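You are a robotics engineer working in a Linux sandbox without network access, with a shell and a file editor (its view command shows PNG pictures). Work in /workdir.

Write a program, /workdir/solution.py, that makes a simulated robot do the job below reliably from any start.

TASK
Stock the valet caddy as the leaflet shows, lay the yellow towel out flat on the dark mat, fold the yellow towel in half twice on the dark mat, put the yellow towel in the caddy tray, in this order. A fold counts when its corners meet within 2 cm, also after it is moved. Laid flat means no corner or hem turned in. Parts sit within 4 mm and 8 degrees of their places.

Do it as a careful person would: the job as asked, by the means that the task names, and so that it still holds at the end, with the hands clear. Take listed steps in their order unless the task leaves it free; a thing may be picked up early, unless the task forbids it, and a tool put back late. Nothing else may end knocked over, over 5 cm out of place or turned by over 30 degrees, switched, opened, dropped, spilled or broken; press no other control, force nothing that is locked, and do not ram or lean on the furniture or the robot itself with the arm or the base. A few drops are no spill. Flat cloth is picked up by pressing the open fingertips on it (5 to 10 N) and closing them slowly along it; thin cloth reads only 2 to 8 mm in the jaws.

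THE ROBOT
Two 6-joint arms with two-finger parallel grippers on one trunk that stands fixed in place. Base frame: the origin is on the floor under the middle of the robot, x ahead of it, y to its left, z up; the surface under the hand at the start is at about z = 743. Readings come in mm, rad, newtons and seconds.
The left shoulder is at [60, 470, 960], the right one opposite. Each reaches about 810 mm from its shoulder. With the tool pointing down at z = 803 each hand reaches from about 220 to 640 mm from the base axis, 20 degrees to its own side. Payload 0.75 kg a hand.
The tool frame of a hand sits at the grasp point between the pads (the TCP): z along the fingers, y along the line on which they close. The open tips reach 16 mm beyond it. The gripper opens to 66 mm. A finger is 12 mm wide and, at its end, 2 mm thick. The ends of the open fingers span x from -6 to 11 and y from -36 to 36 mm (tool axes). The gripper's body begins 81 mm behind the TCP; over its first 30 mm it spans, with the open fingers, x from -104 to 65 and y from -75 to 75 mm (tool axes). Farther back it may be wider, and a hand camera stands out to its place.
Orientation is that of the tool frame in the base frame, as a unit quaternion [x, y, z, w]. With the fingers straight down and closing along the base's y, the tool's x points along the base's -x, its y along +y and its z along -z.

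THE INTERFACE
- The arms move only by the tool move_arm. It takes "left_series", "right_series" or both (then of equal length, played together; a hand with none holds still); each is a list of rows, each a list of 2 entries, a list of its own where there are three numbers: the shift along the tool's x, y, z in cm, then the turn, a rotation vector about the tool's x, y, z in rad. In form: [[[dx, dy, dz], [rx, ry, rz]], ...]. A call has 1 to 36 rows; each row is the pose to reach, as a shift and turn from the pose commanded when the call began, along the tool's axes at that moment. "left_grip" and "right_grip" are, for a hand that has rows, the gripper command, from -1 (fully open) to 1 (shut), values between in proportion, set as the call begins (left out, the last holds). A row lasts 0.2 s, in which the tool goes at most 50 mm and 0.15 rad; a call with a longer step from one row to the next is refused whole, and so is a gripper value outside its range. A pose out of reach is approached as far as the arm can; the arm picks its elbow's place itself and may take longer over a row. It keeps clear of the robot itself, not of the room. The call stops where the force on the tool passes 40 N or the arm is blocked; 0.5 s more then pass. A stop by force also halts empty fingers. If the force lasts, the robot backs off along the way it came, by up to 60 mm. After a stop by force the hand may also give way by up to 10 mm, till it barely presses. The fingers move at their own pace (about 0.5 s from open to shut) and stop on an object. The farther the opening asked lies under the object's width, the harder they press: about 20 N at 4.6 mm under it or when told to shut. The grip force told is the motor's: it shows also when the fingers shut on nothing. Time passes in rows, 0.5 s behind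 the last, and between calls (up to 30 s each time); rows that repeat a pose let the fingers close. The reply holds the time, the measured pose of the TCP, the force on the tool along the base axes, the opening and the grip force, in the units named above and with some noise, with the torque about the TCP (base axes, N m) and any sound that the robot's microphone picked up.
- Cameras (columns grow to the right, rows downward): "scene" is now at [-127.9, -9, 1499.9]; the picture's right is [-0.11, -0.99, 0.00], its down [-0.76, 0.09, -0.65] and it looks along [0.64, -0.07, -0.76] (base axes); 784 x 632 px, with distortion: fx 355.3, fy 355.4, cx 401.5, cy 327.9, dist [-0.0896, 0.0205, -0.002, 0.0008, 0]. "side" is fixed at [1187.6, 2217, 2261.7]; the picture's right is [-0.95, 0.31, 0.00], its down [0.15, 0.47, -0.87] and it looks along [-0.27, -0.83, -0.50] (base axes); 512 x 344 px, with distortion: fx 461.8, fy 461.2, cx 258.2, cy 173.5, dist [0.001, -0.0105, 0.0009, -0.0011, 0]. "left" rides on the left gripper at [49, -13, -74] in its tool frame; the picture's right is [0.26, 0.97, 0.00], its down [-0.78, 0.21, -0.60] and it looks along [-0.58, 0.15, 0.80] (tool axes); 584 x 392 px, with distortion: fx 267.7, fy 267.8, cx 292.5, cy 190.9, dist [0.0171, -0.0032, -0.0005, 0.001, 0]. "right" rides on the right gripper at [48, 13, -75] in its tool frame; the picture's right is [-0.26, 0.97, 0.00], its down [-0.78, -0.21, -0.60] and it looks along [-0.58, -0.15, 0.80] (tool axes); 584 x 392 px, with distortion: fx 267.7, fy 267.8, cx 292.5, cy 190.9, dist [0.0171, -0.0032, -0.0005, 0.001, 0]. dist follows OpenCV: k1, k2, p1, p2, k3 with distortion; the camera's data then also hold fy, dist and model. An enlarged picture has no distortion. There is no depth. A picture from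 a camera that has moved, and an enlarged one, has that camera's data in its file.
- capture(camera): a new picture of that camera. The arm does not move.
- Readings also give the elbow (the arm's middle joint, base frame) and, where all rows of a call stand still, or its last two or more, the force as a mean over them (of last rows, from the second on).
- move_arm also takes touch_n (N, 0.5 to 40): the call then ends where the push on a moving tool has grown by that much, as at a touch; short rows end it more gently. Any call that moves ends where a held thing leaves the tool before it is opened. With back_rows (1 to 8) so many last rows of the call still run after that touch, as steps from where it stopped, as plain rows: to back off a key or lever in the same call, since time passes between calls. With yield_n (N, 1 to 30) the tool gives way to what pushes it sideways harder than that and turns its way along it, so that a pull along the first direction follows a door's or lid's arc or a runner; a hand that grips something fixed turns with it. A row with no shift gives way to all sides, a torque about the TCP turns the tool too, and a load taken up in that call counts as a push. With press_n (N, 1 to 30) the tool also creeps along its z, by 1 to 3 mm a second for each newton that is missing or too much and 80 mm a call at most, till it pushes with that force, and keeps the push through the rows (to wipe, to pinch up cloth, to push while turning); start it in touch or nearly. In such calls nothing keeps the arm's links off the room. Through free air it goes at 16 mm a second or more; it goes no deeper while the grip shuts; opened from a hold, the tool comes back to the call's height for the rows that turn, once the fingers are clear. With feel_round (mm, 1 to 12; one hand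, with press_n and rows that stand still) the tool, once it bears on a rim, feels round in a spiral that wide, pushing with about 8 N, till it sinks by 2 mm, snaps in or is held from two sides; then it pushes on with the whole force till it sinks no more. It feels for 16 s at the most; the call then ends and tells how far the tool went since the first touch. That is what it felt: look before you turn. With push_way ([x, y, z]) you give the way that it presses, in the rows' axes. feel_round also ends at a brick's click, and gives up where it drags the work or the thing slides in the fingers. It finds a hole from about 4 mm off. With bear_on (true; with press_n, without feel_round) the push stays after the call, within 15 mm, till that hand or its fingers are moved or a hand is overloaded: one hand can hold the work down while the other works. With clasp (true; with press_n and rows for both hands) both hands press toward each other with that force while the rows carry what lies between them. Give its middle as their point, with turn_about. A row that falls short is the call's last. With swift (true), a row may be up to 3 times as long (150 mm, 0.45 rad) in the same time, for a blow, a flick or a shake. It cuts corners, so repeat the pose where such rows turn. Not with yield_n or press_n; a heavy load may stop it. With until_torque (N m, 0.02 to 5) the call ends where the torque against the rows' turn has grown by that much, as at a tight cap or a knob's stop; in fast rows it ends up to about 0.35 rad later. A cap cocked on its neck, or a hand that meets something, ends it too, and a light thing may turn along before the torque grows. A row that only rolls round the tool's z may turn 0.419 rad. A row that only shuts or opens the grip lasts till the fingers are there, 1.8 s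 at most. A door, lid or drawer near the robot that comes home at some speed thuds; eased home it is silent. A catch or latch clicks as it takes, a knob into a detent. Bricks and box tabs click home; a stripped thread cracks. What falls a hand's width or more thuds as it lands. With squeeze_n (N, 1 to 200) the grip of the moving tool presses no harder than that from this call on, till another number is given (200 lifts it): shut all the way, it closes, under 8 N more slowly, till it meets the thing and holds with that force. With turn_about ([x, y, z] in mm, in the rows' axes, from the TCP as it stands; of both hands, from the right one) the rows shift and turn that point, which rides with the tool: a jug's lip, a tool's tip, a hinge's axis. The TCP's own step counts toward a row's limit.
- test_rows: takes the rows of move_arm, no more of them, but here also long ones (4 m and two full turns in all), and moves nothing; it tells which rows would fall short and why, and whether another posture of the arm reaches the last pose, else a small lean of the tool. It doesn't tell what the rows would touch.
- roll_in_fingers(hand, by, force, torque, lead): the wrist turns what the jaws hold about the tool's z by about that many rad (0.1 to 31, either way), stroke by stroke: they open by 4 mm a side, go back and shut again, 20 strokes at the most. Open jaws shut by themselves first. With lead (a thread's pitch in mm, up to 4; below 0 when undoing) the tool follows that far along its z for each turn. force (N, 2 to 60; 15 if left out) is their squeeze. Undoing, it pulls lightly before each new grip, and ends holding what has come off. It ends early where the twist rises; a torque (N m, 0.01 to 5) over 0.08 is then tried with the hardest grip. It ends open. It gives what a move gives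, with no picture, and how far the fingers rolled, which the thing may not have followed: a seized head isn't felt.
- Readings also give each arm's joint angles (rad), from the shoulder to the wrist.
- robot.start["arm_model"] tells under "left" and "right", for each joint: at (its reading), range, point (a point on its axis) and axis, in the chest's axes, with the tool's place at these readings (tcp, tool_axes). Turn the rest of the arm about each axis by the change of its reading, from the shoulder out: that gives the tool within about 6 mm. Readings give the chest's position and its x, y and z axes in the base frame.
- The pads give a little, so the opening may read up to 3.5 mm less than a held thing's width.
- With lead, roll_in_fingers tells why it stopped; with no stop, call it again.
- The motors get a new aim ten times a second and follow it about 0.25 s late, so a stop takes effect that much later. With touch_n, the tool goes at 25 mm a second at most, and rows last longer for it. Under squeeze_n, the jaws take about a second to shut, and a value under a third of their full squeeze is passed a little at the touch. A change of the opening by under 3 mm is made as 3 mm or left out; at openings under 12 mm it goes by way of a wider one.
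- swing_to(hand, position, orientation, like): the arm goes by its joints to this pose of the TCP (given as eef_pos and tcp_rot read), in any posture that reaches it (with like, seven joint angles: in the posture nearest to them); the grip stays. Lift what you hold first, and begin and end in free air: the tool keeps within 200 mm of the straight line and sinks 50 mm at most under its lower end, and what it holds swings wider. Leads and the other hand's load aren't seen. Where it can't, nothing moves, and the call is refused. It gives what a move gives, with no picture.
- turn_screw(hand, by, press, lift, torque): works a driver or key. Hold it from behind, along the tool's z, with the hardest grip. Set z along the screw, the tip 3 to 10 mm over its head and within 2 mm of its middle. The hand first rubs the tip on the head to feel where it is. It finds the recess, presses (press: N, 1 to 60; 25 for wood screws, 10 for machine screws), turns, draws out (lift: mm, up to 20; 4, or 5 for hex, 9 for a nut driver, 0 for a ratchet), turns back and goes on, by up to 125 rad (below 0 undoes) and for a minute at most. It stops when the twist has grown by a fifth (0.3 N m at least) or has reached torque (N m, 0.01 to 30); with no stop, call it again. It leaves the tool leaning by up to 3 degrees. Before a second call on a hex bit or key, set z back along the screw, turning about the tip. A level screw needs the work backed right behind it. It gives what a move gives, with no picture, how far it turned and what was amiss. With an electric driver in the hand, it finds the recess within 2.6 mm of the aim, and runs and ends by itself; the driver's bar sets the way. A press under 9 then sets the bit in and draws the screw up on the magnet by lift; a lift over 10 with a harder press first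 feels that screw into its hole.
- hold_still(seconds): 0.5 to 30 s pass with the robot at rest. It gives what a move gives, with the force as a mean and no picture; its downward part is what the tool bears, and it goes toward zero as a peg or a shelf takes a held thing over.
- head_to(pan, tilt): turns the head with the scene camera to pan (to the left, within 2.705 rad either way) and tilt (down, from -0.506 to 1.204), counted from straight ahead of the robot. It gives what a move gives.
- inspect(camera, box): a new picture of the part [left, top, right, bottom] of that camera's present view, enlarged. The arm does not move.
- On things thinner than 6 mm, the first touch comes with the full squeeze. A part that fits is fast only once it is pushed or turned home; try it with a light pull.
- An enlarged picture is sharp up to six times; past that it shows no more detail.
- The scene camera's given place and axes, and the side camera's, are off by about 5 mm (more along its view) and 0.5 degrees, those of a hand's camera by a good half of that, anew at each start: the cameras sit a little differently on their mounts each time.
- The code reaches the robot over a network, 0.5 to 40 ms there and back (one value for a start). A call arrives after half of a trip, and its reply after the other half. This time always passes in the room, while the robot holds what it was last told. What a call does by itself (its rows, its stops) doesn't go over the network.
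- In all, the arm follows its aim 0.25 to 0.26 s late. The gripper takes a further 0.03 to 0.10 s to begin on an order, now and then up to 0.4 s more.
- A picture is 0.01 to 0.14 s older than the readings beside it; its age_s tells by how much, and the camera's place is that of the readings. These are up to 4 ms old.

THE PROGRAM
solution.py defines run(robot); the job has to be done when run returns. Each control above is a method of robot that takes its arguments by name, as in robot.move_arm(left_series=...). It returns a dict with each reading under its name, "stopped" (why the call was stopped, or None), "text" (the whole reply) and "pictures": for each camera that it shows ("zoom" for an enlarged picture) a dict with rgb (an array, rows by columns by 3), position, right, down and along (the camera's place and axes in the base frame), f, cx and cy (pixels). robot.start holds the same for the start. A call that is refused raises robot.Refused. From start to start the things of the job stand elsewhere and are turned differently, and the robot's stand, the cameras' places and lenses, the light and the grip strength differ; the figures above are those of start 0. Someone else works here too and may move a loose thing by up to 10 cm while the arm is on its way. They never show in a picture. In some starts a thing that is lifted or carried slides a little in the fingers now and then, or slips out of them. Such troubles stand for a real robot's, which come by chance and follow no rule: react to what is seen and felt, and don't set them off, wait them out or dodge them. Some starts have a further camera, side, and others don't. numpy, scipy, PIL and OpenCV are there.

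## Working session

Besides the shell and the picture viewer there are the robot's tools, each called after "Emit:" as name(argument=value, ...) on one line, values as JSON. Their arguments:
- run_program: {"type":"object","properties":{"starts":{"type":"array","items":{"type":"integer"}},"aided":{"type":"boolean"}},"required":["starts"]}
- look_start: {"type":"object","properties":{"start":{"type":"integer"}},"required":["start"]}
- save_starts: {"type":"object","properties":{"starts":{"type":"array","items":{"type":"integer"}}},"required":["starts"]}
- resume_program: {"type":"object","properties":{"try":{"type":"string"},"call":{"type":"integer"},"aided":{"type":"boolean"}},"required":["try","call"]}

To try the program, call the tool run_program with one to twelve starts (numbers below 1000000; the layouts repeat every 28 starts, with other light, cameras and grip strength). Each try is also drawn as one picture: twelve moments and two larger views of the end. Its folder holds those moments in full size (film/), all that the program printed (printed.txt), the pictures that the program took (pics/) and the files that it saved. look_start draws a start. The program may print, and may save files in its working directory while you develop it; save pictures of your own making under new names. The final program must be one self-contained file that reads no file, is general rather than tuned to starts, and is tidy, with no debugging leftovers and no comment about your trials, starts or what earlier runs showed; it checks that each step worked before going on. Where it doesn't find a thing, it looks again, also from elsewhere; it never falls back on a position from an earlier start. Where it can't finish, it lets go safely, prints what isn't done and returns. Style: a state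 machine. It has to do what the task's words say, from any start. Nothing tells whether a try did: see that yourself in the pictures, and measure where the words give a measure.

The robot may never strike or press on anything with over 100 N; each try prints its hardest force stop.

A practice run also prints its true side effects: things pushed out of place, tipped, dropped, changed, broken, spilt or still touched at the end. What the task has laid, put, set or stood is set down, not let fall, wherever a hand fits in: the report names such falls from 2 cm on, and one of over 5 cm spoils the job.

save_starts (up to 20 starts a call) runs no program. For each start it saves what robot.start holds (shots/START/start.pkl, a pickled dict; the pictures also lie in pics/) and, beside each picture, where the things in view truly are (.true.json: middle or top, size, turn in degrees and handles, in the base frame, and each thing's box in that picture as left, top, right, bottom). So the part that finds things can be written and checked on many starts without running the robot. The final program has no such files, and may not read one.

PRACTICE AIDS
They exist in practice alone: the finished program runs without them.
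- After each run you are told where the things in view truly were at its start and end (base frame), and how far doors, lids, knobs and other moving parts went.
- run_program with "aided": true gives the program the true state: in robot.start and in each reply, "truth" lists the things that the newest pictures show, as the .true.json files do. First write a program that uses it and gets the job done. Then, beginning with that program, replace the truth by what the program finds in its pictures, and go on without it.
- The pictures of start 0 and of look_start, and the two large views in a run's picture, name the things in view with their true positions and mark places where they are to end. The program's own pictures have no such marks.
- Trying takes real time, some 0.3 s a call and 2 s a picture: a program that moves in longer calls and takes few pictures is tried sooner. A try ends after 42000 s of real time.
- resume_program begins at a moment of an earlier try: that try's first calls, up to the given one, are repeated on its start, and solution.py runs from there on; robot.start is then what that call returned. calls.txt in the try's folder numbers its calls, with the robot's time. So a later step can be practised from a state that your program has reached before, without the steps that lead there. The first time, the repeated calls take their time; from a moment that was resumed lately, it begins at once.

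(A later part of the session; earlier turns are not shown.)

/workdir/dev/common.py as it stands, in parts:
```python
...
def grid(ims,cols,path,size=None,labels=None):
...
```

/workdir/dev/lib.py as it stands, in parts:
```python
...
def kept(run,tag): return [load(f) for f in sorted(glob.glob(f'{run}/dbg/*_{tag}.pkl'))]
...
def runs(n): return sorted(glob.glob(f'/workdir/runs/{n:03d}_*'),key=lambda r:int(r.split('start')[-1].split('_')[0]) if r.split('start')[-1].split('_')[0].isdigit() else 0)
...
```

```bash
cd /workdir && cat exp/s6.py; echo -------; cat exp/s8.py; echo ------; cat exp/res.py | cut -c1-300; echo -----; cat dev/hooks.py; cat dev/b.sh; cat dev/mkres.py
```

```text
def laying2(start,way,drop,slide,clear=35.):
    pts=[(0.35*slide,drop),(0.2*drop+0.7*slide,0.85*drop),(0.5*drop+0.85*slide,0.68*drop),(0.8*drop+0.9*slide,0.41*drop),(0.94*drop+0.95*slide,0.21*drop),(drop+slide,7.)]
    return np.array([at(start+a*way,MAT_Z+z) for a,z in pts])
def fold1(job,F,sz,xc,y0):
    rig=job.rig; L,R=rig.arms; OP=48.
    for arm in rig.arms: pinch(rig,arm,place_at(arm,F.world([0,arm.side*(sz[1]/2-24)]),heading(F.yaw),CLOTH_Z,-arm.side*1.57),OP)
    drop=140.; slide=70.; top=MAT_Z+drop+40; w=span(rig)-2; mid=(L.place.tip+R.place.tip)/2
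    start=np.array([xc,y0-70+drop+slide])
    lead(rig,abreast(rig,[at(mid[:2],top)],w),speed=100)
    ang=np.linspace(math.pi/2,math.pi,7)[1:]; mids=np.linspace(at(mid[:2],top),at(start,top),7)[1:]
    lead(rig,{a:mids+a.side*w/2*at(heading(ang),0.) for a in rig.arms},{L:0.,R:math.pi},pause=4,speed=120); towel('hangf1'); trace(L.place.tip,R.place.tip,L.place.lean,R.place.lean)
    lead(rig,abreast(rig,laying2(start,-Y,drop,slide),w,-X),speed=90,leans={a:0.45*Y for a in rig.arms}); towel('laid'); trace(L.place.tip,R.place.tip,L.place.lean,R.place.lean)
    let_lie(rig,{L:-2*Y,R:-2*Y}); o=scan(rig,rig.arms,np.array([xc,y0])); c=towel('fold1'); F,sz=box_of(o); q=quad_of(o,F,sz); trace('box',F.origin,F.yaw,sz,o.area,q,fold_dist(c)); save_job(job)
    return o,q
def fold2(job,q,y0):
    rig=job.rig; L,R=rig.arms; OP=48.; Dev.jaws=True
    e=(q[0]+q[1])/2; s=(q[2]+q[3])/2; ax=unit(q[0]-q[1]+q[3]-q[2]); n=-across(ax)
    A=place_at(R,s-22*n,ax,CLOTH_Z+1.5,1.57,0.55); B=place_at(L,e+30*n,ax,CLOTH_Z+3,-1.57,0.55)
    press_down(rig,R,A,OP); press_down(rig,L,B,OP); jaws(rig,L)
    rig.press(L,PRESS,rows=8,shift=36*n); trace('peeled',L.place.tip-B.tip); jaws(rig,L)
    rig.go({L:L.place.shifted(16*UP)},speed=50); B=B.shifted(at(-5*n,0.))
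    rig.go({L:B.shifted(14*UP)},speed=50,pause=2); rig.move({L:L.place.with_tip(B.tip+3*UP)},speed=40,pause=2)
    rig.press(L,PRESS,rows=8); trace('B',L.place.tip-B.tip,L.force); jaws(rig,L); towel('peeled')
    for a in (L,R): rig.press(a,PRESS,rows=7,opening=0.,squeeze_n=18); trace('closed',a.place.tip,a.width)
    jaws(rig,L)
    drop=140.; top=MAT_Z+drop+40; w=span(rig); mid=(L.place.tip+R.place.tip)/2; ln={L:-0.55*Y,R:0.55*Y}
    start=np.array([270.,y0])
    lead(rig,abreast(rig,[at(mid[:2],top),at(start,top)],w),pause=3,speed=90,leans=ln); towel('hangf2'); scene(job.mat,'p_hang',830.,(150,150,100))
    lead(rig,abreast(rig,laying2(start,X,drop,70.),w),speed=80,leans={a:ln[a]-0.3*X for a in rig.arms}); towel('laid'); trace(L.place.tip,R.place.tip)
    let_lie(rig,{L:X+Y,R:X-Y}); o=scan(rig,rig.arms,np.array([400.,y0]),330); c=towel('fold2'); F,sz=box_of(o); trace('box',F.origin,F.yaw,sz,o.area,fold_dist(c)); save_job(job)
def main(robot):
    job=resumed(robot,Job); Dev.jaws=False
    o,q=fold1(job,Frame(np.array([405.2,5.6]),0.05),np.array([318.,316.]),385.,-40.)
    fold2(job,q,-20.)
run=guarded(main)
-------
def main(robot):
    job=resumed(robot,Job); rig=job.rig; L,R=rig.arms
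    pinch(rig,L,place_at(L,np.array([284,92.]),X,CLOTH_Z,-1.57)); pinch(rig,R,place_at(R,np.array([289,-113.]),X,CLOTH_Z,1.57))
    drop=255.; top=MAT_Z+drop+35; w=span(rig)-2; end=np.array([275.,-10]); start=end+[drop+55,0]; mid=(L.place.tip+R.place.tip)/2
    lead(rig,abreast(rig,[at(mid[:2]+[120,0],top-90),at(start,top)],w),pause=4); towel('hang'); [jaws(rig,a) for a in rig.arms]
    tr=laying2(start,-X,drop,55.,22.); tr=np.vstack([tr,tr[-1]+[10,0,-16]])
    lead(rig,abreast(rig,tr,w),speed=110); towel('laid')
    unpinch(rig,{a:-40*X for a in rig.arms}); towel('open')
    closeup(rig,R,[255,-125,748],1.0,[0,0.2],170,55); scan(rig,rig.arms,np.array([390.,0])); towel('end')
run=guarded(main)
------

import base64 as _b
_RES=_pickle.loads(_b.b64decode(b'gASVOgsAAAAAAABdlH2UKIwDa2V5lIwWbnVtcHkuX2NvcmUubXVsdGlhcnJheZSMDF9yZWNvbnN0cnVjdJSTlIwFbnVtcHmUjAduZGFycmF5lJOUSwCFlEMBYpSHlFKUKEsBSwaFlGgGjAVkdHlwZZSTlIwCZjiUiYiHlFKUKEsDjAE8lE5OTkr/////Sv////9LAHSUYolDMDMzMzMzs39AMzMzMzNTZkDNzMzMzK6QQM3MzMzMVHRAZmZmZmYOfcDNzMzMzH
def resumed(robot,cls):
    s=robot.start; d=min(_RES,key=lambda d:length(d['key']-np.r_[s['left_eef_pos'],s['right_eef_pos']]))
    robot.start={**s,**d['start'],'pictures':{n:robot.capture(camera=n)['pictures'][n] for n in ('left','right')}}
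    job=cls(robot); Dev.first=d['call']; job.resume_name=d['name']; trace('RESUMED',d['name'])
    for a,c in zip(job.rig.arms,d['arms']): a.offsets,a.mount,a.gains=c['offsets'],c['mount'],c['gains']
    job.mat=Frame(*d['mat']); job.caddy=Frame(*d['caddy']); save_job(job)
    return job
-----
# ---- development hooks
import pickle as _pickle, time as _time, os as _os, traceback as _tb
class Dev:
    cur=None; first=0
    def __init__(s,robot):
        s._r=robot; s.start=robot.start; s.Refused=robot.Refused; s.n=0; s.t=robot.start.get('time',0); s.t0=_time.time()
        s.f=open('log.txt','w'); s.T={}; s.calls=open('calls.pkl','wb'); Dev.cur=s; s._note('start',{},robot.start); s.k=0; s.pics=[]
        _os.makedirs('dbg',exist_ok=True)
    def _note(s,name,kw,r):
        for t in r.get('truth') or []: s.T[t['name']]=t
        s.t=r.get('time',s.t)
        _pickle.dump((s.n,name,kw,{k:v for k,v in r.items() if k!='pictures'}),s.calls); s.calls.flush()
    def __getattr__(s,name):
        def call(**kw):
            s.n+=1; r=getattr(s._r,name)(**kw); s._note(name,kw,r)
            extra=[l for l in r['text'].split('\n') if any(w in l for w in ('stopped','reach','sound','heard','left the','slip','thud','click')) and 'as much as was asked' not in l]
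            if extra and name!='test_rows': trace('   !',name,' | '.join(extra)[:260])
            return r
        return call
def _fmt(a):
    if isinstance(a,np.ndarray): return str(np.round(a.astype(float),1 if np.abs(a).max(initial=0)>5 else 2).tolist()).replace(' ','')
    if isinstance(a,(float,np.floating)): return '%.2f'%a
    if isinstance(a,(list,tuple)): return '['+','.join(_fmt(x) for x in a)+']'
    return str(a)
def trace(*a):
    s=Dev.cur; print(f'[{s.n+Dev.first} {s.t:.0f}s {_time.time()-s.t0:.0f}r]',*[_fmt(x) for x in a],file=s.f,flush=True)
def keep(tag,obj=None,**kw):
    """saves views (as png + pickle) or other objects"""
    s=Dev.cur; s.k+=1; base=f'dbg/{s.k:03d}_{tag}'
    def pack(o):
        if isinstance(o,View):
            d=dict(o.__dict__); d['rgb']=cv2.imencode('.png',o.rgb)[1]; d['free']=cv2.imencode('.png',o.free.astype(np.uint8))[1]
            return ('View',{k:v for k,v in d.items() if k in('rgb','free','origin','axes','lens','distortion','size','joints','eye')})
        if isinstance(o,(Frame,Place)): return (type(o).__name__,dict(o.__dict__))
        if isinstance(o,Arm): return o.name
        if isinstance(o,(list,tuple)): return [pack(x) for x in o]
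        if isinstance(o,dict): return {pack(k):pack(x) for k,x in o.items()}
        return o
    _pickle.dump(dict(obj=pack(obj),truth=dict(s.T),n=s.n,**pack(kw)),open(base+'.pkl','wb'))
def refresh_truth():
    s=Dev.cur; s.capture(camera='scene'); return s.T
def snap(tag,c,h):
    """scene zoom for my own eyes"""
    s=Dev.cur; v=View(s.start['pictures']['scene']) if 'scene' in s.start['pictures'] else getattr(s,'_sv',None) if '_sv' in s.__dict__ else None
    if v is None: v=s._sv=View(s.capture(camera='scene')['pictures']['scene'])
    P=np.array([[c[0]+a*h[0],c[1]+b*h[1],c[2]+e*h[2]] for a in (-1,1) for b in (-1,1) for e in (-1,1)])
    uv=v.project(P); lo=np.maximum(uv.min(0),0); hi=np.minimum(uv.max(0),[783,631])
    z=View(s.inspect(camera='scene',box=[int(lo[0]),int(lo[1]),int(hi[0]),int(hi[1])])['pictures']['zoom']); keep(tag,z); return z
def guarded(fn):
    def run(robot):
        d=Dev(robot)
        try: fn(d)
        except Exception: trace('CRASH',_tb.format_exc()[-900:]); print('CRASH',_tb.format_exc()[-200:])
        trace('end')
    return run
def report(part):
    if not Dev.cur.T: return
    T=refresh_truth(); t=T['valet caddy']; F=Frame(np.array(t['centre'][:2]),math.radians(t['yaw']))
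    trace('RESULT',part.colour,F.local(T[part.name]['centre']),T[part.name]['centre'][2],T[part.name]['tilt'],t['centre'])
def towel(tag=''):
    T=refresh_truth(); t=T['yellow towel']; c=np.array(t['own_corners'])
    trace('TOWEL',tag,c,'open',t['lies_open'],'top',t['top_z'],{k:v for k,v in t.items() if k not in('name','centre','corners','top_z','own_corners','lies_open','box')})
    return c
def save_job(job,name='job'):
    rig=job.rig
    d=dict(start={k:v for k,v in Dev.cur.start.items() if k!='pictures'},arms=[dict(offsets=a.offsets,mount=a.mount,lag=a.lag,gains=a.gains) for a in rig.arms],
           mat=(job.mat.origin,job.mat.yaw),caddy=(job.caddy.origin,job.caddy.yaw) if job.caddy else None,n=Dev.cur.n,first=Dev.first)
    _pickle.dump(d,open(name+'.pkl','wb')); trace('SAVED',name)
def scene(mat,tag,z=800.,h=(260,330,80)): return snap(tag,at(mat.origin+[0,40],z),h)
def jaws(rig,arm,tag='jaws'):
    if not Dev.jaws: return
    u,w=(292+(35 if arm.name=='left' else -35)*0,150)
    z=rig._true_view(arm,Dev.cur.inspect(camera=arm.name,box=[u-110,w-100,u+110,w+120])['pictures']['zoom']); keep(tag,z)
Dev.jaws=False
#!/bin/bash
# b.sh exp1 exp2 ... : concatenates experiments and builds
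cd /workdir; rm -f /tmp/exp.py; for f in "$@"; do cat exp/$f.py >> /tmp/exp.py; done; python3 dev/build.py /tmp/exp.py
"""mkres.py run:call ... -> exp/res.py, the calibration that resumed experiments need"""
from lib import *
import base64
out=[]
for a in sys.argv[1:]:
    run,call=a.split(':'); r='/workdir/runs/'+run; d=pickle.load(open(r+'/job.pkl','rb'))
    off=d.get('first',0)
    rep=[c[3] for c in calls(r) if c[0]+off<=int(call) and 'left_eef_pos' in c[3]][-1]
    st={k:d['start'][k] for k in ('arm_model','chest position')}
    out.append(dict(key=np.r_[rep['left_eef_pos'],rep['right_eef_pos']],start=st,arms=d['arms'],mat=d['mat'],caddy=d['caddy'],call=int(call),name=a))
open('/workdir/exp/res.py','w').write('''
import base64 as _b
_RES=_pickle.loads(_b.b64decode(%r))
def resumed(robot,cls):
    s=robot.start; d=min(_RES,key=lambda d:length(d['key']-np.r_[s['left_eef_pos'],s['right_eef_pos']]))
    robot.start={**s,**d['start'],'pictures':{n:robot.capture(camera=n)['pictures'][n] for n in ('left','right')}}
    job=cls(robot); Dev.first=d['call']; job.resume_name=d['name']; trace('RESUMED',d['name'])
    for a,c in zip(job.rig.arms,d['arms']): a.offsets,a.mount,a.gains=c['offsets'],c['mount'],c['gains']
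    job.mat=Frame(*d['mat']); job.caddy=Frame(*d['caddy']); save_job(job)
    return job
'''%base64.b64encode(pickle.dumps(out)))
```

```bash
cd /workdir && cat src/80_stock.py
```

```text
# ---------------------------------------------------------------- the job

class State(Enum):
    CALIBRATE = auto()
    READ_LEAFLET = auto()
    FIND_CADDY = auto()
    FIND_PARTS = auto()
    NEXT_PART = auto()
    HAND_OVER = auto()
    SEAT_PART = auto()
    CHECK_STOCK = auto()
    FIND_TOWEL = auto()
    DRAW_OUT = auto()
    DOUBLE = auto()
    TAKE_SECOND = auto()
    SPREAD = auto()
    DONE = auto()


class Stocking:
    """The states that find the bench's things and stock the caddy."""

    def __init__(self, robot):
        self.rig = Rig(robot)
        self.first_views = [View(picture) for name, picture in robot.start["pictures"].items() if name != "side"]
        self.failures = Counter()
        self.mat = self.caddy = self.layout = self.part = None
        self.feet = {}          # where the parts stand that are not yet in the caddy
        self.seated = []

    def standing(self, but=None):
        loose = [(part.shape, foot) for part, foot in self.feet.items() if part is not but]
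        return loose + [(part.shape, self.seat_of(part)) for part in self.seated]

    def seat_of(self, part):
        return at(self.caddy.world(self.layout[part]), HOLE_Z)

    def level_at(self, xy):
        return MAT_Z if np.all(np.abs(self.mat.local(xy)) < MAT_HALF) else BENCH_Z

    def looks(self, arm, targets, distance, turn=0):
        """Views down on some points; each further turn takes them from another side."""
        views = []
        for target in targets:
            places = arm.viewpoints(target, distance, HOVER_Z + 40)
            if places:
                self.rig.travel(arm, places[turn % len(places)], height=HOVER_Z + 40,
                                opening=FULL_OPENING, pause=2)
                views.append(self.rig.look(arm))
        return views

    def calibrate(self):
        rig, turn = self.rig, self.failures[State.CALIBRATE]
        mat = self.mat or rough_mat(self.first_views)
        middle = mat.origin if mat else rig.left.shoulder[:2] * [1, 0] + [400.0, 0.0]
        for arm in rig.arms:
            rig.rest(arm)
        shots = [shot for arm in rig.arms for shot in survey(rig, arm, middle, 1 - 0.06 * turn)]
        self.mat = rough_mat([view for _, view in shots])
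        if self.mat is None:
            raise Trouble("the mat is not to be seen")
        self.mat, misfit = calibrate(rig, self.mat, shots)
        trace('cal', self.mat.origin, self.mat.yaw * 1000, misfit)  # dev
        keep('cal', dict(mat=self.mat, L=(rig.left.offsets, rig.left.mount), R=(rig.right.offsets, rig.right.mount)))  # dev
        if misfit > 0.6:
            raise Trouble("the pictures of the mat do not agree")
        for arm in rig.arms:
            balance_white(arm, self.mat, [view for own, view in shots if own is arm])
        return State.READ_LEAFLET

    def read_leaflet(self):
        rig, arm, turn = self.rig, self.rig.right, self.failures[State.READ_LEAFLET]
        for sideways in (-200, -80, -320, 40, 160):
            target = at(self.mat.world([MAT_HALF[0] + 90, sideways - 30 * turn]), 850.0 - 20 * turn)
            place = arm.aimed(target, 400, 0.0, np.array([0.7 - 0.1 * turn, 0.0]))
            if not arm.reaches(place):
                continue
            rig.go({arm: place}, opening=FULL_OPENING, pause=2)
            view = rig.look(arm)
            keep('leaf', view)  # dev
            for corners in caddy_drawings(view)[:3]:
                close = rig.enlarge(arm, view, view.origin + 400 * view.sight(corners) @ view.axes.T, 8)
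                keep('leafz', close)  # dev
                for outline in caddy_drawings(close)[:2]:
                    self.layout = read_drawing(close, outline)
                    if self.layout:
                        trace('leaflet', sideways, [self.layout[part][0] for part in PARTS])  # dev
                        return State.FIND_CADDY
        raise Trouble("the leaflet could not be read")

    def refined_caddy(self, view, caddy, *covering):
        for part in self.seated:
            view = without(view, part.shape, at(caddy.world(self.layout[part]), HOLE_Z))
        return measure_caddy(view, caddy, [self.layout[part] for part in (*self.seated, *covering)])

    def locate_caddy(self, turn=0):
        arm, views = self.rig.right, []
        around = self.caddy.origin if self.caddy else self.mat.world([0.0, -2 * MAT_HALF[1]])
        for shift in ([0, 0], [0, -150], [120, 0], [-100, 0], [0, 150]):
            views += self.looks(arm, [at(around + shift, BLOCK_Z)], 420, turn)
            caddy, sure = find_caddy(views, around - 250, around + 250)
            trace('caddy', sure, caddy and caddy.origin)  # dev
            if sure > 0.45:
                for view in self.looks(arm, [at(caddy.world(BLOCK.mean(0)), BLOCK_Z)], 330, turn):
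                    views.append(view)
                    caddy = find_caddy([view], caddy.origin - 30, caddy.origin + 30)[0] or caddy
                    caddy = self.refined_caddy(view, caddy)
                    if caddy:
                        self.caddy = caddy
                        return view
        raise Trouble("the caddy is not to be seen")

    def find_caddy(self):
        self.locate_caddy(self.failures[State.FIND_CADDY])
        self.rig.rest(self.rig.right)
        return State.FIND_PARTS

    def find_parts(self):
        rig, turn = self.rig, sum(self.failures.values())
        wanted = [part for part in PARTS if part not in self.seated]
        low, high = self.mat.origin + WORK_AREA
        views = []
        for arm, rows, least in ((rig.left, (480, 330), 0.45), (rig.left, (180, 40), 0.4),
                                 (rig.right, (-100, -350), 0.3)):
            rig.rest(rig.other(arm))
            spots = [[-130, rows[1]], [-130, rows[0]], [20, rows[0]], [20, rows[1]]]
            views += self.looks(arm, at(self.mat.world(spots), 800.0), 360, turn)
            found = find_parts(views, wanted, low, high)
            keep('items', views)  # dev
            trace('parts', *[(part.colour, xy, sure) for part, (xy, sure) in found.items()])  # dev
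            self.feet = {part: at(xy, self.level_at(xy)) for part, (xy, sure) in found.items() if sure > least}
            if len(self.feet) == len(wanted):
                return State.NEXT_PART
        raise Trouble("not all parts are to be seen")

    def next_part(self):
        if not self.feet:
            return State.CHECK_STOCK
        middle = self.handover_spot()
        self.part = min(self.feet, key=lambda part: (part.shape is STICK, length(self.feet[part] - middle)))
        near = length(self.feet[self.part][:2] - self.rig.right.shoulder[:2]) < 570
        return State.SEAT_PART if near else State.HAND_OVER

    def handover_spot(self, part=None):
        """A free spot on the mat, as near to both shoulders as may be."""
        spots = self.mat.world(plan_grid(30 - MAT_HALF, MAT_HALF - 29, 10.0).reshape(-1, 2))
        cost = np.max([length(spots - arm.shoulder[:2]) for arm in self.rig.arms], 0)
        cost += 2 * np.maximum(DECK_X + 110 - spots[:, 0], 0)
        for _, foot in self.standing(but=part) if part else []:
            cost += 3 * np.maximum(90 - length(spots - foot[:2]), 0)
        return at(spots[cost.argmin()], MAT_Z)

    def hand_over(self):
        rig, part = self.rig, self.part
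        standing = self.standing(but=part)
        rig.rest(rig.right)
        pick_up(rig, rig.left, part, self.feet[part], grips(part), standing)
        self.feet[part] = set_down(rig, rig.left, self.handover_spot(part), standing)
        return State.SEAT_PART

    def seat_part(self):
        rig, arm, part = self.rig, self.rig.right, self.part
        rig.rest(rig.left)
        standing = self.standing(but=part)
        load = best_grip(rig, arm, grips(part), self.seat_of(part), standing)[0]
        pick_up(rig, arm, part, self.feet[part], [load], standing)
        yaw = best_grip(rig, arm, [arm.load], self.seat_of(part), standing)[1].yaw
        carry(rig, arm, at(self.seat_of(part), BLOCK_Z + 30), yaw, standing)
        for attempt in range(3):
            view = check_load(rig, arm, play=3.0 if attempt else 1.2)
            view = without(view, part.shape, arm.place.world(arm.load.foot))
            caddy = self.refined_caddy(view, self.caddy, part)
            if caddy is None:
                raise Trouble("the caddy is not where it was")
            trace('  caddy moved', caddy.origin - self.caddy.origin, (caddy.yaw - self.caddy.yaw) * 1000)  # dev
            self.caddy = caddy
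            nudge = 1.5 * (attempt > 0) * heading(2.4 * (attempt + 2 * self.failures[State.SEAT_PART]))
            if sink_into(rig, arm, self.seat_of(part)[:2] + nudge, yaw):
                release(rig, arm)
                report(part)  # dev
                del self.feet[part]
                self.seated.append(part)
                return State.NEXT_PART if self.in_its_hole(rig.look(arm), part) else State.CHECK_STOCK
            rig.go({arm: arm.load.place(at(self.seat_of(part), BLOCK_Z + 25), yaw)}, speed=50, pause=2)
        raise Trouble(f"the {part.name} does not go into its hole")

    def in_its_hole(self, view, part):
        seat = self.seat_of(part)
        sure = find_parts([view], [part], seat[:2] - 6, seat[:2] + 6, HOLE_Z)[part][1]
        trace('  seated', part.colour, sure)  # dev
        return sure > 0.35

    def check_stock(self):
        doubtful = list(self.seated)
        for turn in range(4):
            view = self.locate_caddy(turn)
            keep('stock', view, caddy=self.caddy)  # dev
            doubtful = [part for part in doubtful if not self.in_its_hole(view, part)]
            if not doubtful:
                break
        self.rig.rest(self.rig.right)
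        self.seated = [part for part in self.seated if part not in doubtful]
        if doubtful:
            raise Trouble(f"the {doubtful[0].name} does not stand in its hole")
        return State.FIND_TOWEL if len(self.seated) == len(PARTS) else State.FIND_PARTS

    def let_go(self):
        """Stands a held part on the mat and raises both hands."""
        for arm in self.rig.arms:
            if arm.load and abs(arm.width - 2 * arm.load.shape.radius) > 7:
                arm.load = None
            if arm.load:
                self.feet[self.part] = set_down(self.rig, arm, self.handover_spot(self.part),
                                                self.standing(but=self.part))
```

```bash
cd /workdir && ls -t exp | head -30 | tr '\n' ' '; echo; ls runs | tr '\n' ' ' | cut -c1-2500; echo; cat dev/vmix.py; grep -h "TOWEL\|box\|closed\|peeled" runs/031_start3/log.txt | cut -c1-260
```

```text
s8.py cm.py res.py s6.py s7.py s5.py s4.py s3.py s2.py tw.py full.py s1.py c2.py stock.py c1.py cl.py e5.py e4.py e3.py e2.py e2b.py base.py e1.py 
002_start1 004_start0 005_start1 005_start10 005_start2 005_start29 005_start3 005_start31 005_start4 005_start5 005_start6 005_start7 005_start8 005_start9 006_start1 006_start6 010_start1 011_start0 011_start1 011_start2 011_start3 012_start3 012_start4 012_start5 012_start6 012_start8 012_start9 013_start3 013_start5 013_start8 014_start3 015_start3 016_start11 016_start12 016_start13 016_start3 016_start5 016_start8 017_start3 018_start0 018_start1 018_start2 018_start6 018_start8 018_start9 019_start0 019_start1 019_start12 019_start3 019_start5 019_start6 020_start3 021_start3 022_start3 023_start3 024_start3 025_start3 026_start3 027_start3 028_start3 029_start3 030_start3 031_start3 032_start3 033_start3 034_start3 035_start3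 036_start3 037_start3 038_start3 

from vout import *
n=int(sys.argv[1]); skip=int(sys.argv[2]); cols=int(sys.argv[3]); sz=int(sys.argv[4]); ims=[];lab=[]
for r in runs(n):
    for k in kept(r,'scan')[skip:]: ims.append(draw(k['obj'],k['around'],k['truth'] if 'yellow towel' in k['truth'] else None,n=440)[0]); lab.append(str(k['n']))
    for t in sys.argv[5:]:
        for k in kept(r,t): ims.append(k['obj'].rgb); lab.append(t+str(k['n']))
grid(ims,cols,'/workdir/view/a.png',size=(sz,sz),labels=lab)
[543 849s 137r] TOWEL hangf1 [[248.0,95.0,761.0],[548.0,111.0,786.0],[547.0,95.0,779.0],[247.0,93.0,801.0]] open 0.17 top 931.00 {}
[545 854s 157r] TOWEL laid [[237.0,40.0,751.0],[544.0,30.0,759.0],[545.0,36.0,745.0],[245.0,-2.0,756.0]] open 0.48 top 768.00 {}
[553 867s 177r] TOWEL fold1 [[238.0,40.0,745.0],[544.0,30.0,758.0],[545.0,36.0,745.0],[244.0,0.0,756.0]] open 0.49 top 768.00 {}
[553 867s 177r] box [394.9,-33.7] 0.01 [317.7,180.4] 49960.00 [[553.5,46.5],[233.7,56.9],[243.4,-107.0],[538.6,-112.0]] [306.0,307.0,42.0,14.0,302.0,303.0]
[568 894s 257r] peeled [4.0,-34.0,3.7]
[575 901s 287r] TOWEL peeled [[247.0,38.0,744.0],[534.0,32.0,757.0],[545.0,36.0,745.0],[248.0,-2.0,759.0]] open 0.46 top 771.00 {}
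[576 905s 309r] closed [392.5,25.6,750.5] 8.90
[577 909s 328r] closed [393.3,-86.9,750.7] 2.70
[580 914s 349r] TOWEL hangf2 [[229.0,48.0,790.0],[309.0,21.0,791.0],[269.0,56.0,791.0],[240.0,29.0,801.0]] open 0.11 top 940.00 {}
[584 919s 382r] TOWEL laid [[328.0,27.0,763.0],[332.0,14.0,744.0],[337.0,45.0,744.0],[340.0,13.0,762.0]] open 0.23 top 776.00 {}
[592 934s 408r] TOWEL fold2 [[327.0,30.0,763.0],[332.0,14.0,744.0],[337.0,45.0,744.0],[339.0,15.0,761.0]] open 0.24 top 774.00 {}
[592 934s 408r] box [409.0,-31.4] 0.09 [161.4,168.1] 25027.00 [25.0,26.0,19.0,31.0,18.0,35.0]
```

```bash
cd /workdir && cat exp/s7.py | cut -c1-330; echo ------; cat exp/s5.py | cut -c1-330; for r in 032 033 034 035 036 037 038; do echo $r $(ls runs/${r}_start3/dbg | sed 's/.pkl//;s/^[0-9]*_//' | sort | uniq -c | tr -s ' \n' ' '); done
```

```text
def main(robot):
    job=resumed(robot,Job); rig=job.rig; L,R=rig.arms; OP=48.; Dev.jaws=True
    rig.rest(L); closeup(rig,R,[258,-50,752],1.57,[0,0.3]); closeup(rig,R,[258,-50,752],2.9,[-0.3,0.1])
    xm=402.; ye=-85.; ys=72.
    A=place_at(L,np.array([xm-3,ys-20]),X,CLOTH_Z+1.5,-1.57,0.55); B=place_at(R,np.array([xm,ye+20]),X,CLOTH_Z+3,1.57,0.55)
    press_down(rig,L,A,OP); press_down(rig,R,B,OP); jaws(rig,R)
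    rig.press(R,PRESS,rows=8,shift=40*Y); trace('peeled',R.place.tip); jaws(rig,R)
    rig.go({R:R.place.shifted(16*UP)},speed=50); B=B.shifted(at(12*Y,0.))
    rig.go({R:B.shifted(12*UP)},speed=50,pause=2); jaws(rig,R); rig.move({R:R.place.with_tip(B.tip+3*UP)},speed=40,pause=2)
    rig.press(R,PRESS,rows=8); trace('B',R.place.tip-B.tip,R.force); jaws(rig,R); towel('peeled')
    for a in (R,L): rig.press(a,PRESS,rows=7,opening=0.,squeeze_n=18); trace('closed',a.place.tip,a.width)
    jaws(rig,R); jaws(rig,L)
    drop=155-24; top=MAT_Z+drop+25; w=span(rig); mid=(L.place.tip+R.place.tip)/2; ln={L:-0.55*Y,R:0.55*Y}
    start=np.array([305.,0]); end=start+[drop+35,0]
    lead(rig,abreast(rig,[at(mid[:2],top),at(start,top)],w),pause=3,speed=90,leans=ln); towel('hangf2'); scene(job.mat,'p_hang',830.,(150,150,100))
    lead(rig,abreast(rig,laying(start,end,drop),w),speed=80,leans={a:ln[a]-0.3*X for a in rig.arms}); towel('laid'); trace(L.place.tip,R.place.tip)
    let_lie(rig,{L:X+Y,R:X-Y}); o=scan(rig,rig.arms,np.array([390.,0]),330); c=towel('fold2'); F,sz=box_of(o); trace('box',F.origin,F.yaw,sz,o.area,fold_dist(c)); save_job(job)
run=guarded(main)
------
def main(robot):
    job=resumed(robot,Job); rig=job.rig; L,R=rig.arms; rig.rest(L)
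    def trial(arm,p,force,op,rows=7):
        pl=place_at(arm,np.array(p,float),Y,CLOTH_Z+1.5,0.)
        press_down(rig,arm,pl,op); rig.press(arm,force,rows=10); trace('hard',arm.place.tip-pl.tip,arm.force)
        for o in np.linspace(op,0,4)[1:]: rig.press(arm,force,rows=4,opening=float(o),squeeze_n=200)
        rig.press(arm,force,rows=3); trace('closed',arm.place.tip-pl.tip,arm.width)
        rig.go({arm:arm.place.with_tip(at(arm.place.tip,MAT_Z+35))},speed=50,pause=1); jaws(rig,arm); towel('up'); trace('w',arm.width)
        snap('p_hang',at(np.array(p,float),760),(70,90,30))
        rig.go({arm:arm.place.with_tip(at(arm.place.tip,MAT_Z+6))},speed=50); rig.stay([arm],3,opening=op); rig.go({arm:arm.place.shifted(50*UP)},speed=80)
    trial(R,[322,-105],14,56.)
    trial(R,[335,55],26,56.)
    view(rig,R,[385,-10],'end')
run=guarded(main)
032 6 close
033 3 close 2 jaws
034 4 close
035 3 close 3 jaws
036 3 close 1 scan
037 1 close
038 1 close 8 jaws 1 scan
```

```bash
cd /workdir/dev && cat > vclose.py <<'E'
"""vclose.py cols w h run:tag ..."""
from vout import *
cols,w,h=map(int,sys.argv[1:4]); ims=[];lab=[]
for a in sys.argv[4:]:
    n,t,*sel=a.split(':')
    for r in runs(int(n)):
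        ks=kept(r,t)
        if sel: ks=[ks[int(i)] for i in sel[0].split(',') if int(i)<len(ks)]
        for k in ks: ims.append(k['obj'].rgb); lab.append(r.split('/')[-1].replace('_start','/')+t+str(k['n']))
grid(ims,cols,'/workdir/view/a.png',size=(w,h),labels=lab)
E
python3 vclose.py 4 400 330 32:close 33:close 34:close:0,1,2; cat vout.py | head -40; cat lib.py | head -60
```

```text
from lib import *
def ortho(views,low,n,z=744.5):
    g=at(plan_grid(low,low+n,1.0),z); tot=np.zeros(g.shape); W=np.zeros(g.shape[:2])
    for v in views:
        r=g-v.origin; st=-unit(r)[...,2]; w=v.sees(g)*(st>0.6)*(400*st/length(r))**12
        tot+=w[...,None]*v.sample(v.rgb,g); W+=w
    return (tot/(W[...,None]+1e-30)).astype(np.uint8)
def draw(views,around,tr=None,n=520,marks=True):
    o=Outline(views,np.array(around,float)); 
    c=(o.border.min(0)+o.border.max(0))/2 if len(o.border) else np.array(around[:2],float)
    low=np.round(c)-n//2; im=np.ascontiguousarray(ortho(views,low,n)[::-1,::-1])
    px=lambda p:(int(round(n-1-(p[1]-low[1]))),int(round(n-1-(p[0]-low[0]))))
    if marks and len(o.border):
        for p in o.border[::4]: cv2.circle(im,px(p),0,(255,0,0),-1)
        for k in o.corners()[:6]:
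            for w,r in zip(k.ways,k.runs): cv2.line(im,px(k.point),px(k.point+w*20),(0,0,255),1)
            cv2.putText(im,'%.1f'%k.flaw,px(k.point-k.inward*22+[-5,12]),0,0.5,(0,255,255),1,cv2.LINE_AA)
    if tr is not None:
        for i,p in enumerate(tr['yellow towel']['own_corners']): cv2.circle(im,px(p),4,(255,0,255),1); cv2.putText(im,'%d:%d'%(i,p[2]-743),px(np.array(p)+[8,-8,0]),0,0.4,(255,255,255),1,cv2.LINE_AA)
    return im,o
if __name__=='__main__':
    n=int(sys.argv[1]); cols=int(sys.argv[2]); sz=int(sys.argv[3]); sel=sys.argv[4].split(',') if len(sys.argv)>4 and sys.argv[4]!='all' else None; which=list(map(int,sys.argv[5].split(','))) if len(sys.argv)>5 else None
    ims=[];lab=[]
    for r in runs(n):
        s=r.split('start')[-1]
        if sel and s not in sel: continue
        ks=kept(r,'scan')
        for i,k in enumerate(ks):
            if which and i not in which and i-len(ks) not in which: continue
            im,o=draw(k['obj'],k['around'],k['truth'] if 'yellow towel' in k['truth'] else None); ims.append(im); lab.append(f"{s} #{i} n{k['n']} v{len(k['obj'])} a{o.area/SIDE**2:.2f}")
    grid(ims,cols,'/workdir/view/a.png',size=(sz,sz),labels=lab)
"""offline access to the program's code and to kept data"""
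import glob,pickle,sys,os,json
import numpy as np, cv2
sys.path.insert(0,'/workdir/dev')
from common import truth,start,loadpic,grid
np.set_printoptions(linewidth=200,suppress=True,precision=2)
def trace(*a): pass
def keep(*a,**k): pass
for _f in sorted(glob.glob('/workdir/src/*.py')): exec(compile(open(_f).read(),_f,'exec'),globals())
def unpack(o):
    if isinstance(o,tuple) and len(o)==2 and isinstance(o[0],str):
        if o[0]=='View':
            v=View.__new__(View); v.__dict__.update(o[1]); v.rgb=cv2.imdecode(v.rgb,1); v.free=cv2.imdecode(v.free,0)>0; return v
        if o[0] in('Frame','Place'): return globals()[o[0]](**o[1])
    if isinstance(o,list): return [unpack(x) for x in o]
    if isinstance(o,dict): return {k:unpack(x) for k,x in o.items()}
    return o
def load(f): return unpack(pickle.load(open(f,'rb')))
def kept(run,tag): return [load(f) for f in sorted(glob.glob(f'{run}/dbg/*_{tag}.pkl'))]
def calls(run):
    out=[]; f=open(run+'/calls.pkl','rb')
    while True:
        try: out.append(pickle.load(f))
        except Exception: return out
def runs(n): return sorted(glob.glob(f'/workdir/runs/{n:03d}_*'),key=lambda r:int(r.split('start')[-1].split('_')[0]) if r.split('start')[-1].split('_')[0].isdigit() else 0)
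class FakeRobot:
    def __init__(s,st): s.start=st
```

View /workdir/view/a.png

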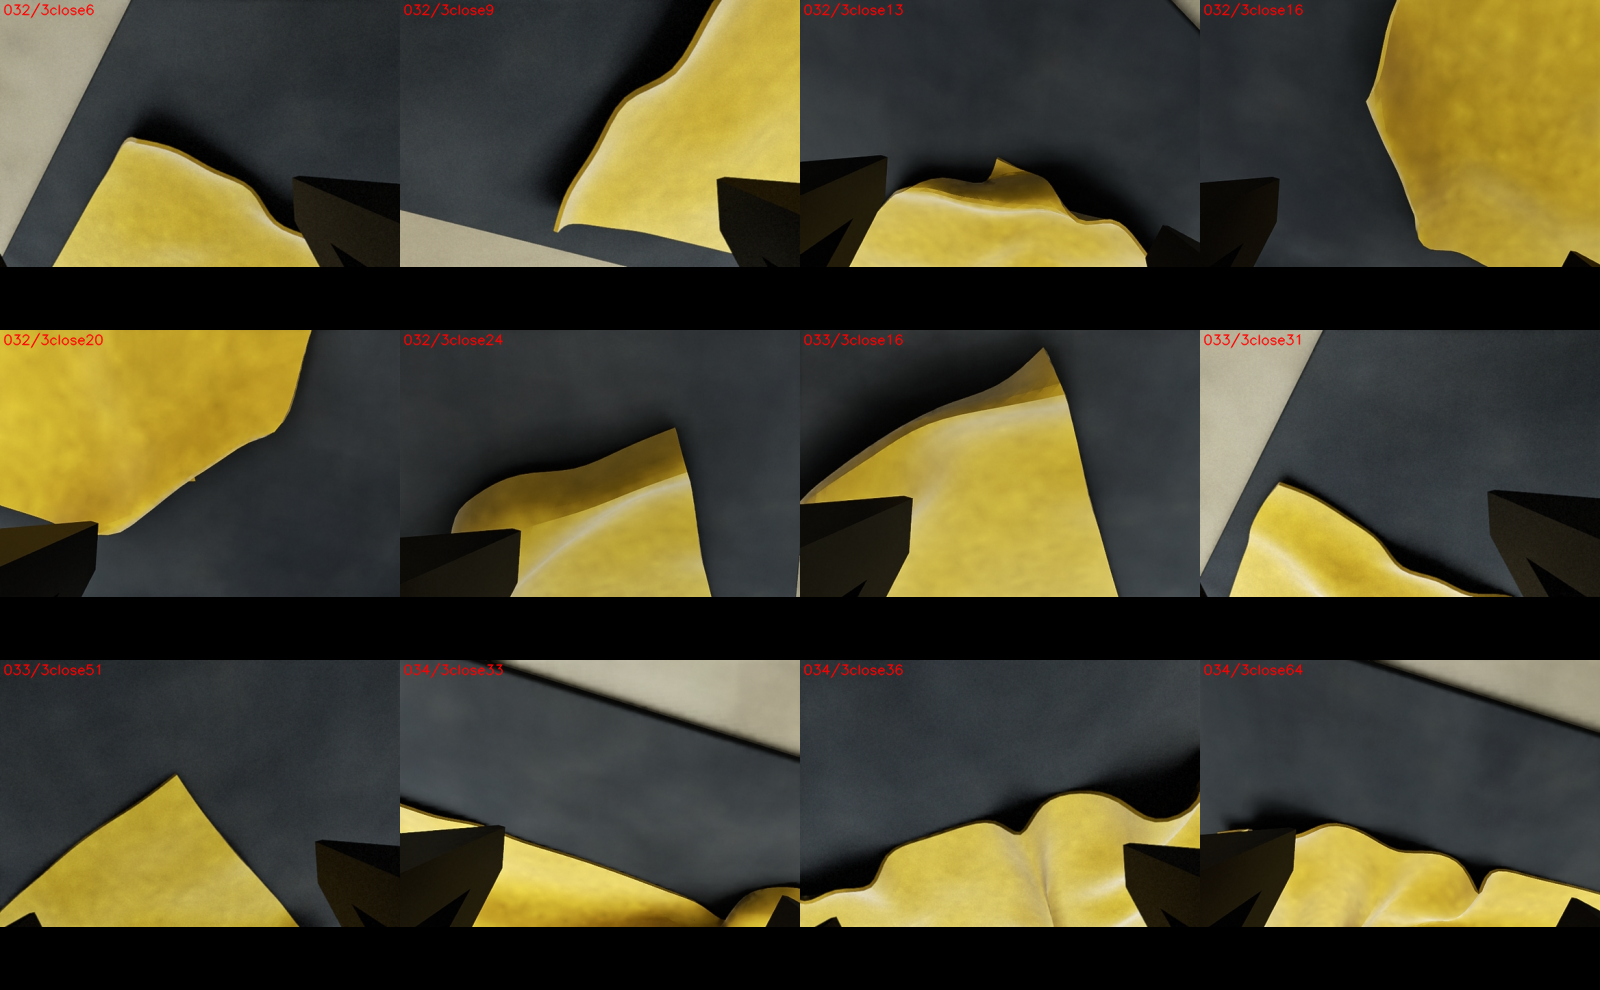

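```bash
cd /workdir && ls runs/036_start3; for r in 034 035 036 037; do echo == $r; grep -v "down \|pressed" runs/${r}_start3/log.txt | cut -c1-170 | head -14; done; grep -h "open 0.9\|open 1" runs/*/log.txt | cut -c1-200 | head
```

```text
calls.pkl
calls.txt
dbg
film
film.png
job.pkl
log.txt
pics
printed.txt
solution.py
== 034
[524 805s 1r] RESUMED 025_start3:522
[524 805s 1r] SAVED job
[533 827s 29r] left w 0.80 0.00
[542 847s 75r] right w 2.20 32.10
[544 873s 143r] TOWEL held [[553.0,157.0,744.0],[548.0,-144.0,756.0],[279.0,-167.0,744.0],[281.0,139.0,751.0]] open 0.86 top 787.00 {}
[567 911s 230r] right w 2.70 7.90
[576 930s 288r] left w 2.40 9.20
[590 961s 357r] TOWEL end [[553.0,157.0,744.0],[550.0,-144.0,754.0],[299.0,-166.0,744.0],[289.0,134.0,749.0]] open 0.82 top 769.00 {}
[590 961s 357r] end
== 035
[524 805s 1r] RESUMED 025_start3:522
[524 805s 1r] SAVED job
[534 827s 43r] right 2.50 w 2.70 2.70 3.30
[536 827s 45r] TOWEL up [[528.0,149.0,744.0],[546.0,-150.0,756.0],[248.0,-148.0,793.0],[247.0,102.0,751.0]] open 0.86 top 827.00 {}
[550 850s 100r] right 1.80 w 2.40 2.40 3.90
[552 850s 102r] TOWEL up [[533.0,122.0,744.0],[508.0,-183.0,750.0],[264.0,-167.0,744.0],[248.0,99.0,752.0]] open 0.81 top 826.00 {}
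[567 876s 155r] left 3.20 w 9.70 9.20 16.60
[569 876s 156r] TOWEL up [[521.0,139.0,744.0],[513.0,-168.0,755.0],[264.0,-165.0,744.0],[274.0,123.0,750.0]] open 0.79 top 826.00 {}
[583 898s 204r]    ! move_arm stopped in row 3 (left hand): the held thing left the tool; the commanded pose is now the measured one
[583 898s 204r] CRASH Traceback (most recent call last):
  File "solution.py", line 1831, in run
    try: fn(d)
         ~~^^^
  File "solution.py", line 1900, in main
== 036
[524 805s 1r] RESUMED 025_start3:522
[524 805s 1r] SAVED job
[531 818s 29r] stroke -1.62 [-0.01,-0.2]
[539 837s 117r] stroked None [535.5,164.9,746.4] [8.9,-14.2,5.8]
[541 838s 125r] TOWEL a [[522.0,190.0,746.0],[566.0,-91.0,755.0],[261.0,-159.0,744.0],[270.0,140.0,746.0]] open 0.84 top 771.00 {}
[544 841s 140r] stroke -0.79 [0.0,-0.0]
[548 850s 175r]    ! move_arm stopped in row 5 (left hand): the force on the tool passed its limit at 42 N (the readings are from after the stop) (hand on the other arm);
[551 857s 204r]    ! move_arm left hand out of reach, approached as far as the arm can: row 13 (row 13: the arm would meet the robot's body; short by 0.0 mm and 0.0 rad)
[551 857s 204r] stroked out of reach [247.6,156.5,744.7] [7.8,-7.8,1.7]
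[553 858s 211r] TOWEL b [[522.0,190.0,746.0],[566.0,-92.0,755.0],[259.0,-153.0,744.0],[269.0,140.0,744.0]] open 0.87 top 769.00 {}
[565 879s 254r] stroke 2.36 [0.0,-0.0]
[570 890s 298r]    ! move_arm stopped in row 4 (right hand): the force on the tool passed its limit at 50 N (the readings are from after the stop) (hand on the other arm)
[572 895s 317r] stroked None [580.8,-146.4,745.6] [-13.4,-8.1,7.0]
[574 896s 322r] TOWEL c [[522.0,190.0,746.0],[566.0,-92.0,755.0],[259.0,-153.0,744.0],[269.0,140.0,744.0]] open 0.87 top 769.00 {}
== 037
[524 805s 1r] RESUMED 025_start3:522
[524 805s 1r] SAVED job
[539 836s 116r] stroked None [533.4,186.7,744.4] [6.4,-10.9,9.1]
[541 838s 124r] TOWEL a [[562.0,155.0,744.0],[564.0,-110.0,751.0],[260.0,-153.0,744.0],[270.0,142.0,749.0]] open 0.90 top 768.00 {}
[545 842s 145r]    ! move_arm stopped in row 2 (right hand): the held thing left the tool; the commanded pose is now the measured one
[545 842s 145r] CRASH Traceback (most recent call last):
  File "solution.py", line 1831, in run
    try: fn(d)
         ~~^^^
  File "solution.py", line 1897, in main
    rig.go({R:R.place.shifted(70*UP)}); rig.rest(R)
    ~~~~~~^^^^^^^^^^^^^^^^^^^^^^^^^^^^
  File "solution.py", line 468, in go
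    raise Trouble(f"a move ended early: {stopped}")
[469 711s 437r] TOWEL flat? [[532.0,164.0,749.0],[536.0,-148.0,747.0],[239.0,-146.0,744.0],[263.0,146.0,744.0]] open 0.90 top 768.00 {}
[504 764s 155r] TOWEL laid [[553.0,136.0,754.0],[555.0,-134.0,767.0],[253.0,-159.0,744.0],[269.0,140.0,744.0]] open 0.91 top 770.00 {}
[522 804s 204r] TOWEL flat [[551.0,156.0,744.0],[565.0,-138.0,756.0],[253.0,-159.0,744.0],[269.0,140.0,744.0]] open 0.93 top 768.00 {}
[535 822s 38r] TOWEL a [[546.0,176.0,744.0],[572.0,-118.0,754.0],[262.0,-156.0,744.0],[269.0,140.0,746.0]] open 0.91 top 770.00 {}
[550 851s 88r] TOWEL b [[546.0,176.0,744.0],[576.0,-114.0,747.0],[270.0,-159.0,744.0],[270.0,140.0,745.0]] open 0.90 top 770.00 {}
[541 838s 124r] TOWEL a [[562.0,155.0,744.0],[564.0,-110.0,751.0],[260.0,-153.0,744.0],[270.0,142.0,749.0]] open 0.90 top 768.00 {}
```

```bash
cd /workdir/dev && python3 vclose.py 4 400 300 34:close:3 35:close 36:close 37:close 38:close 35:jaws
```

```text
(no output)
```

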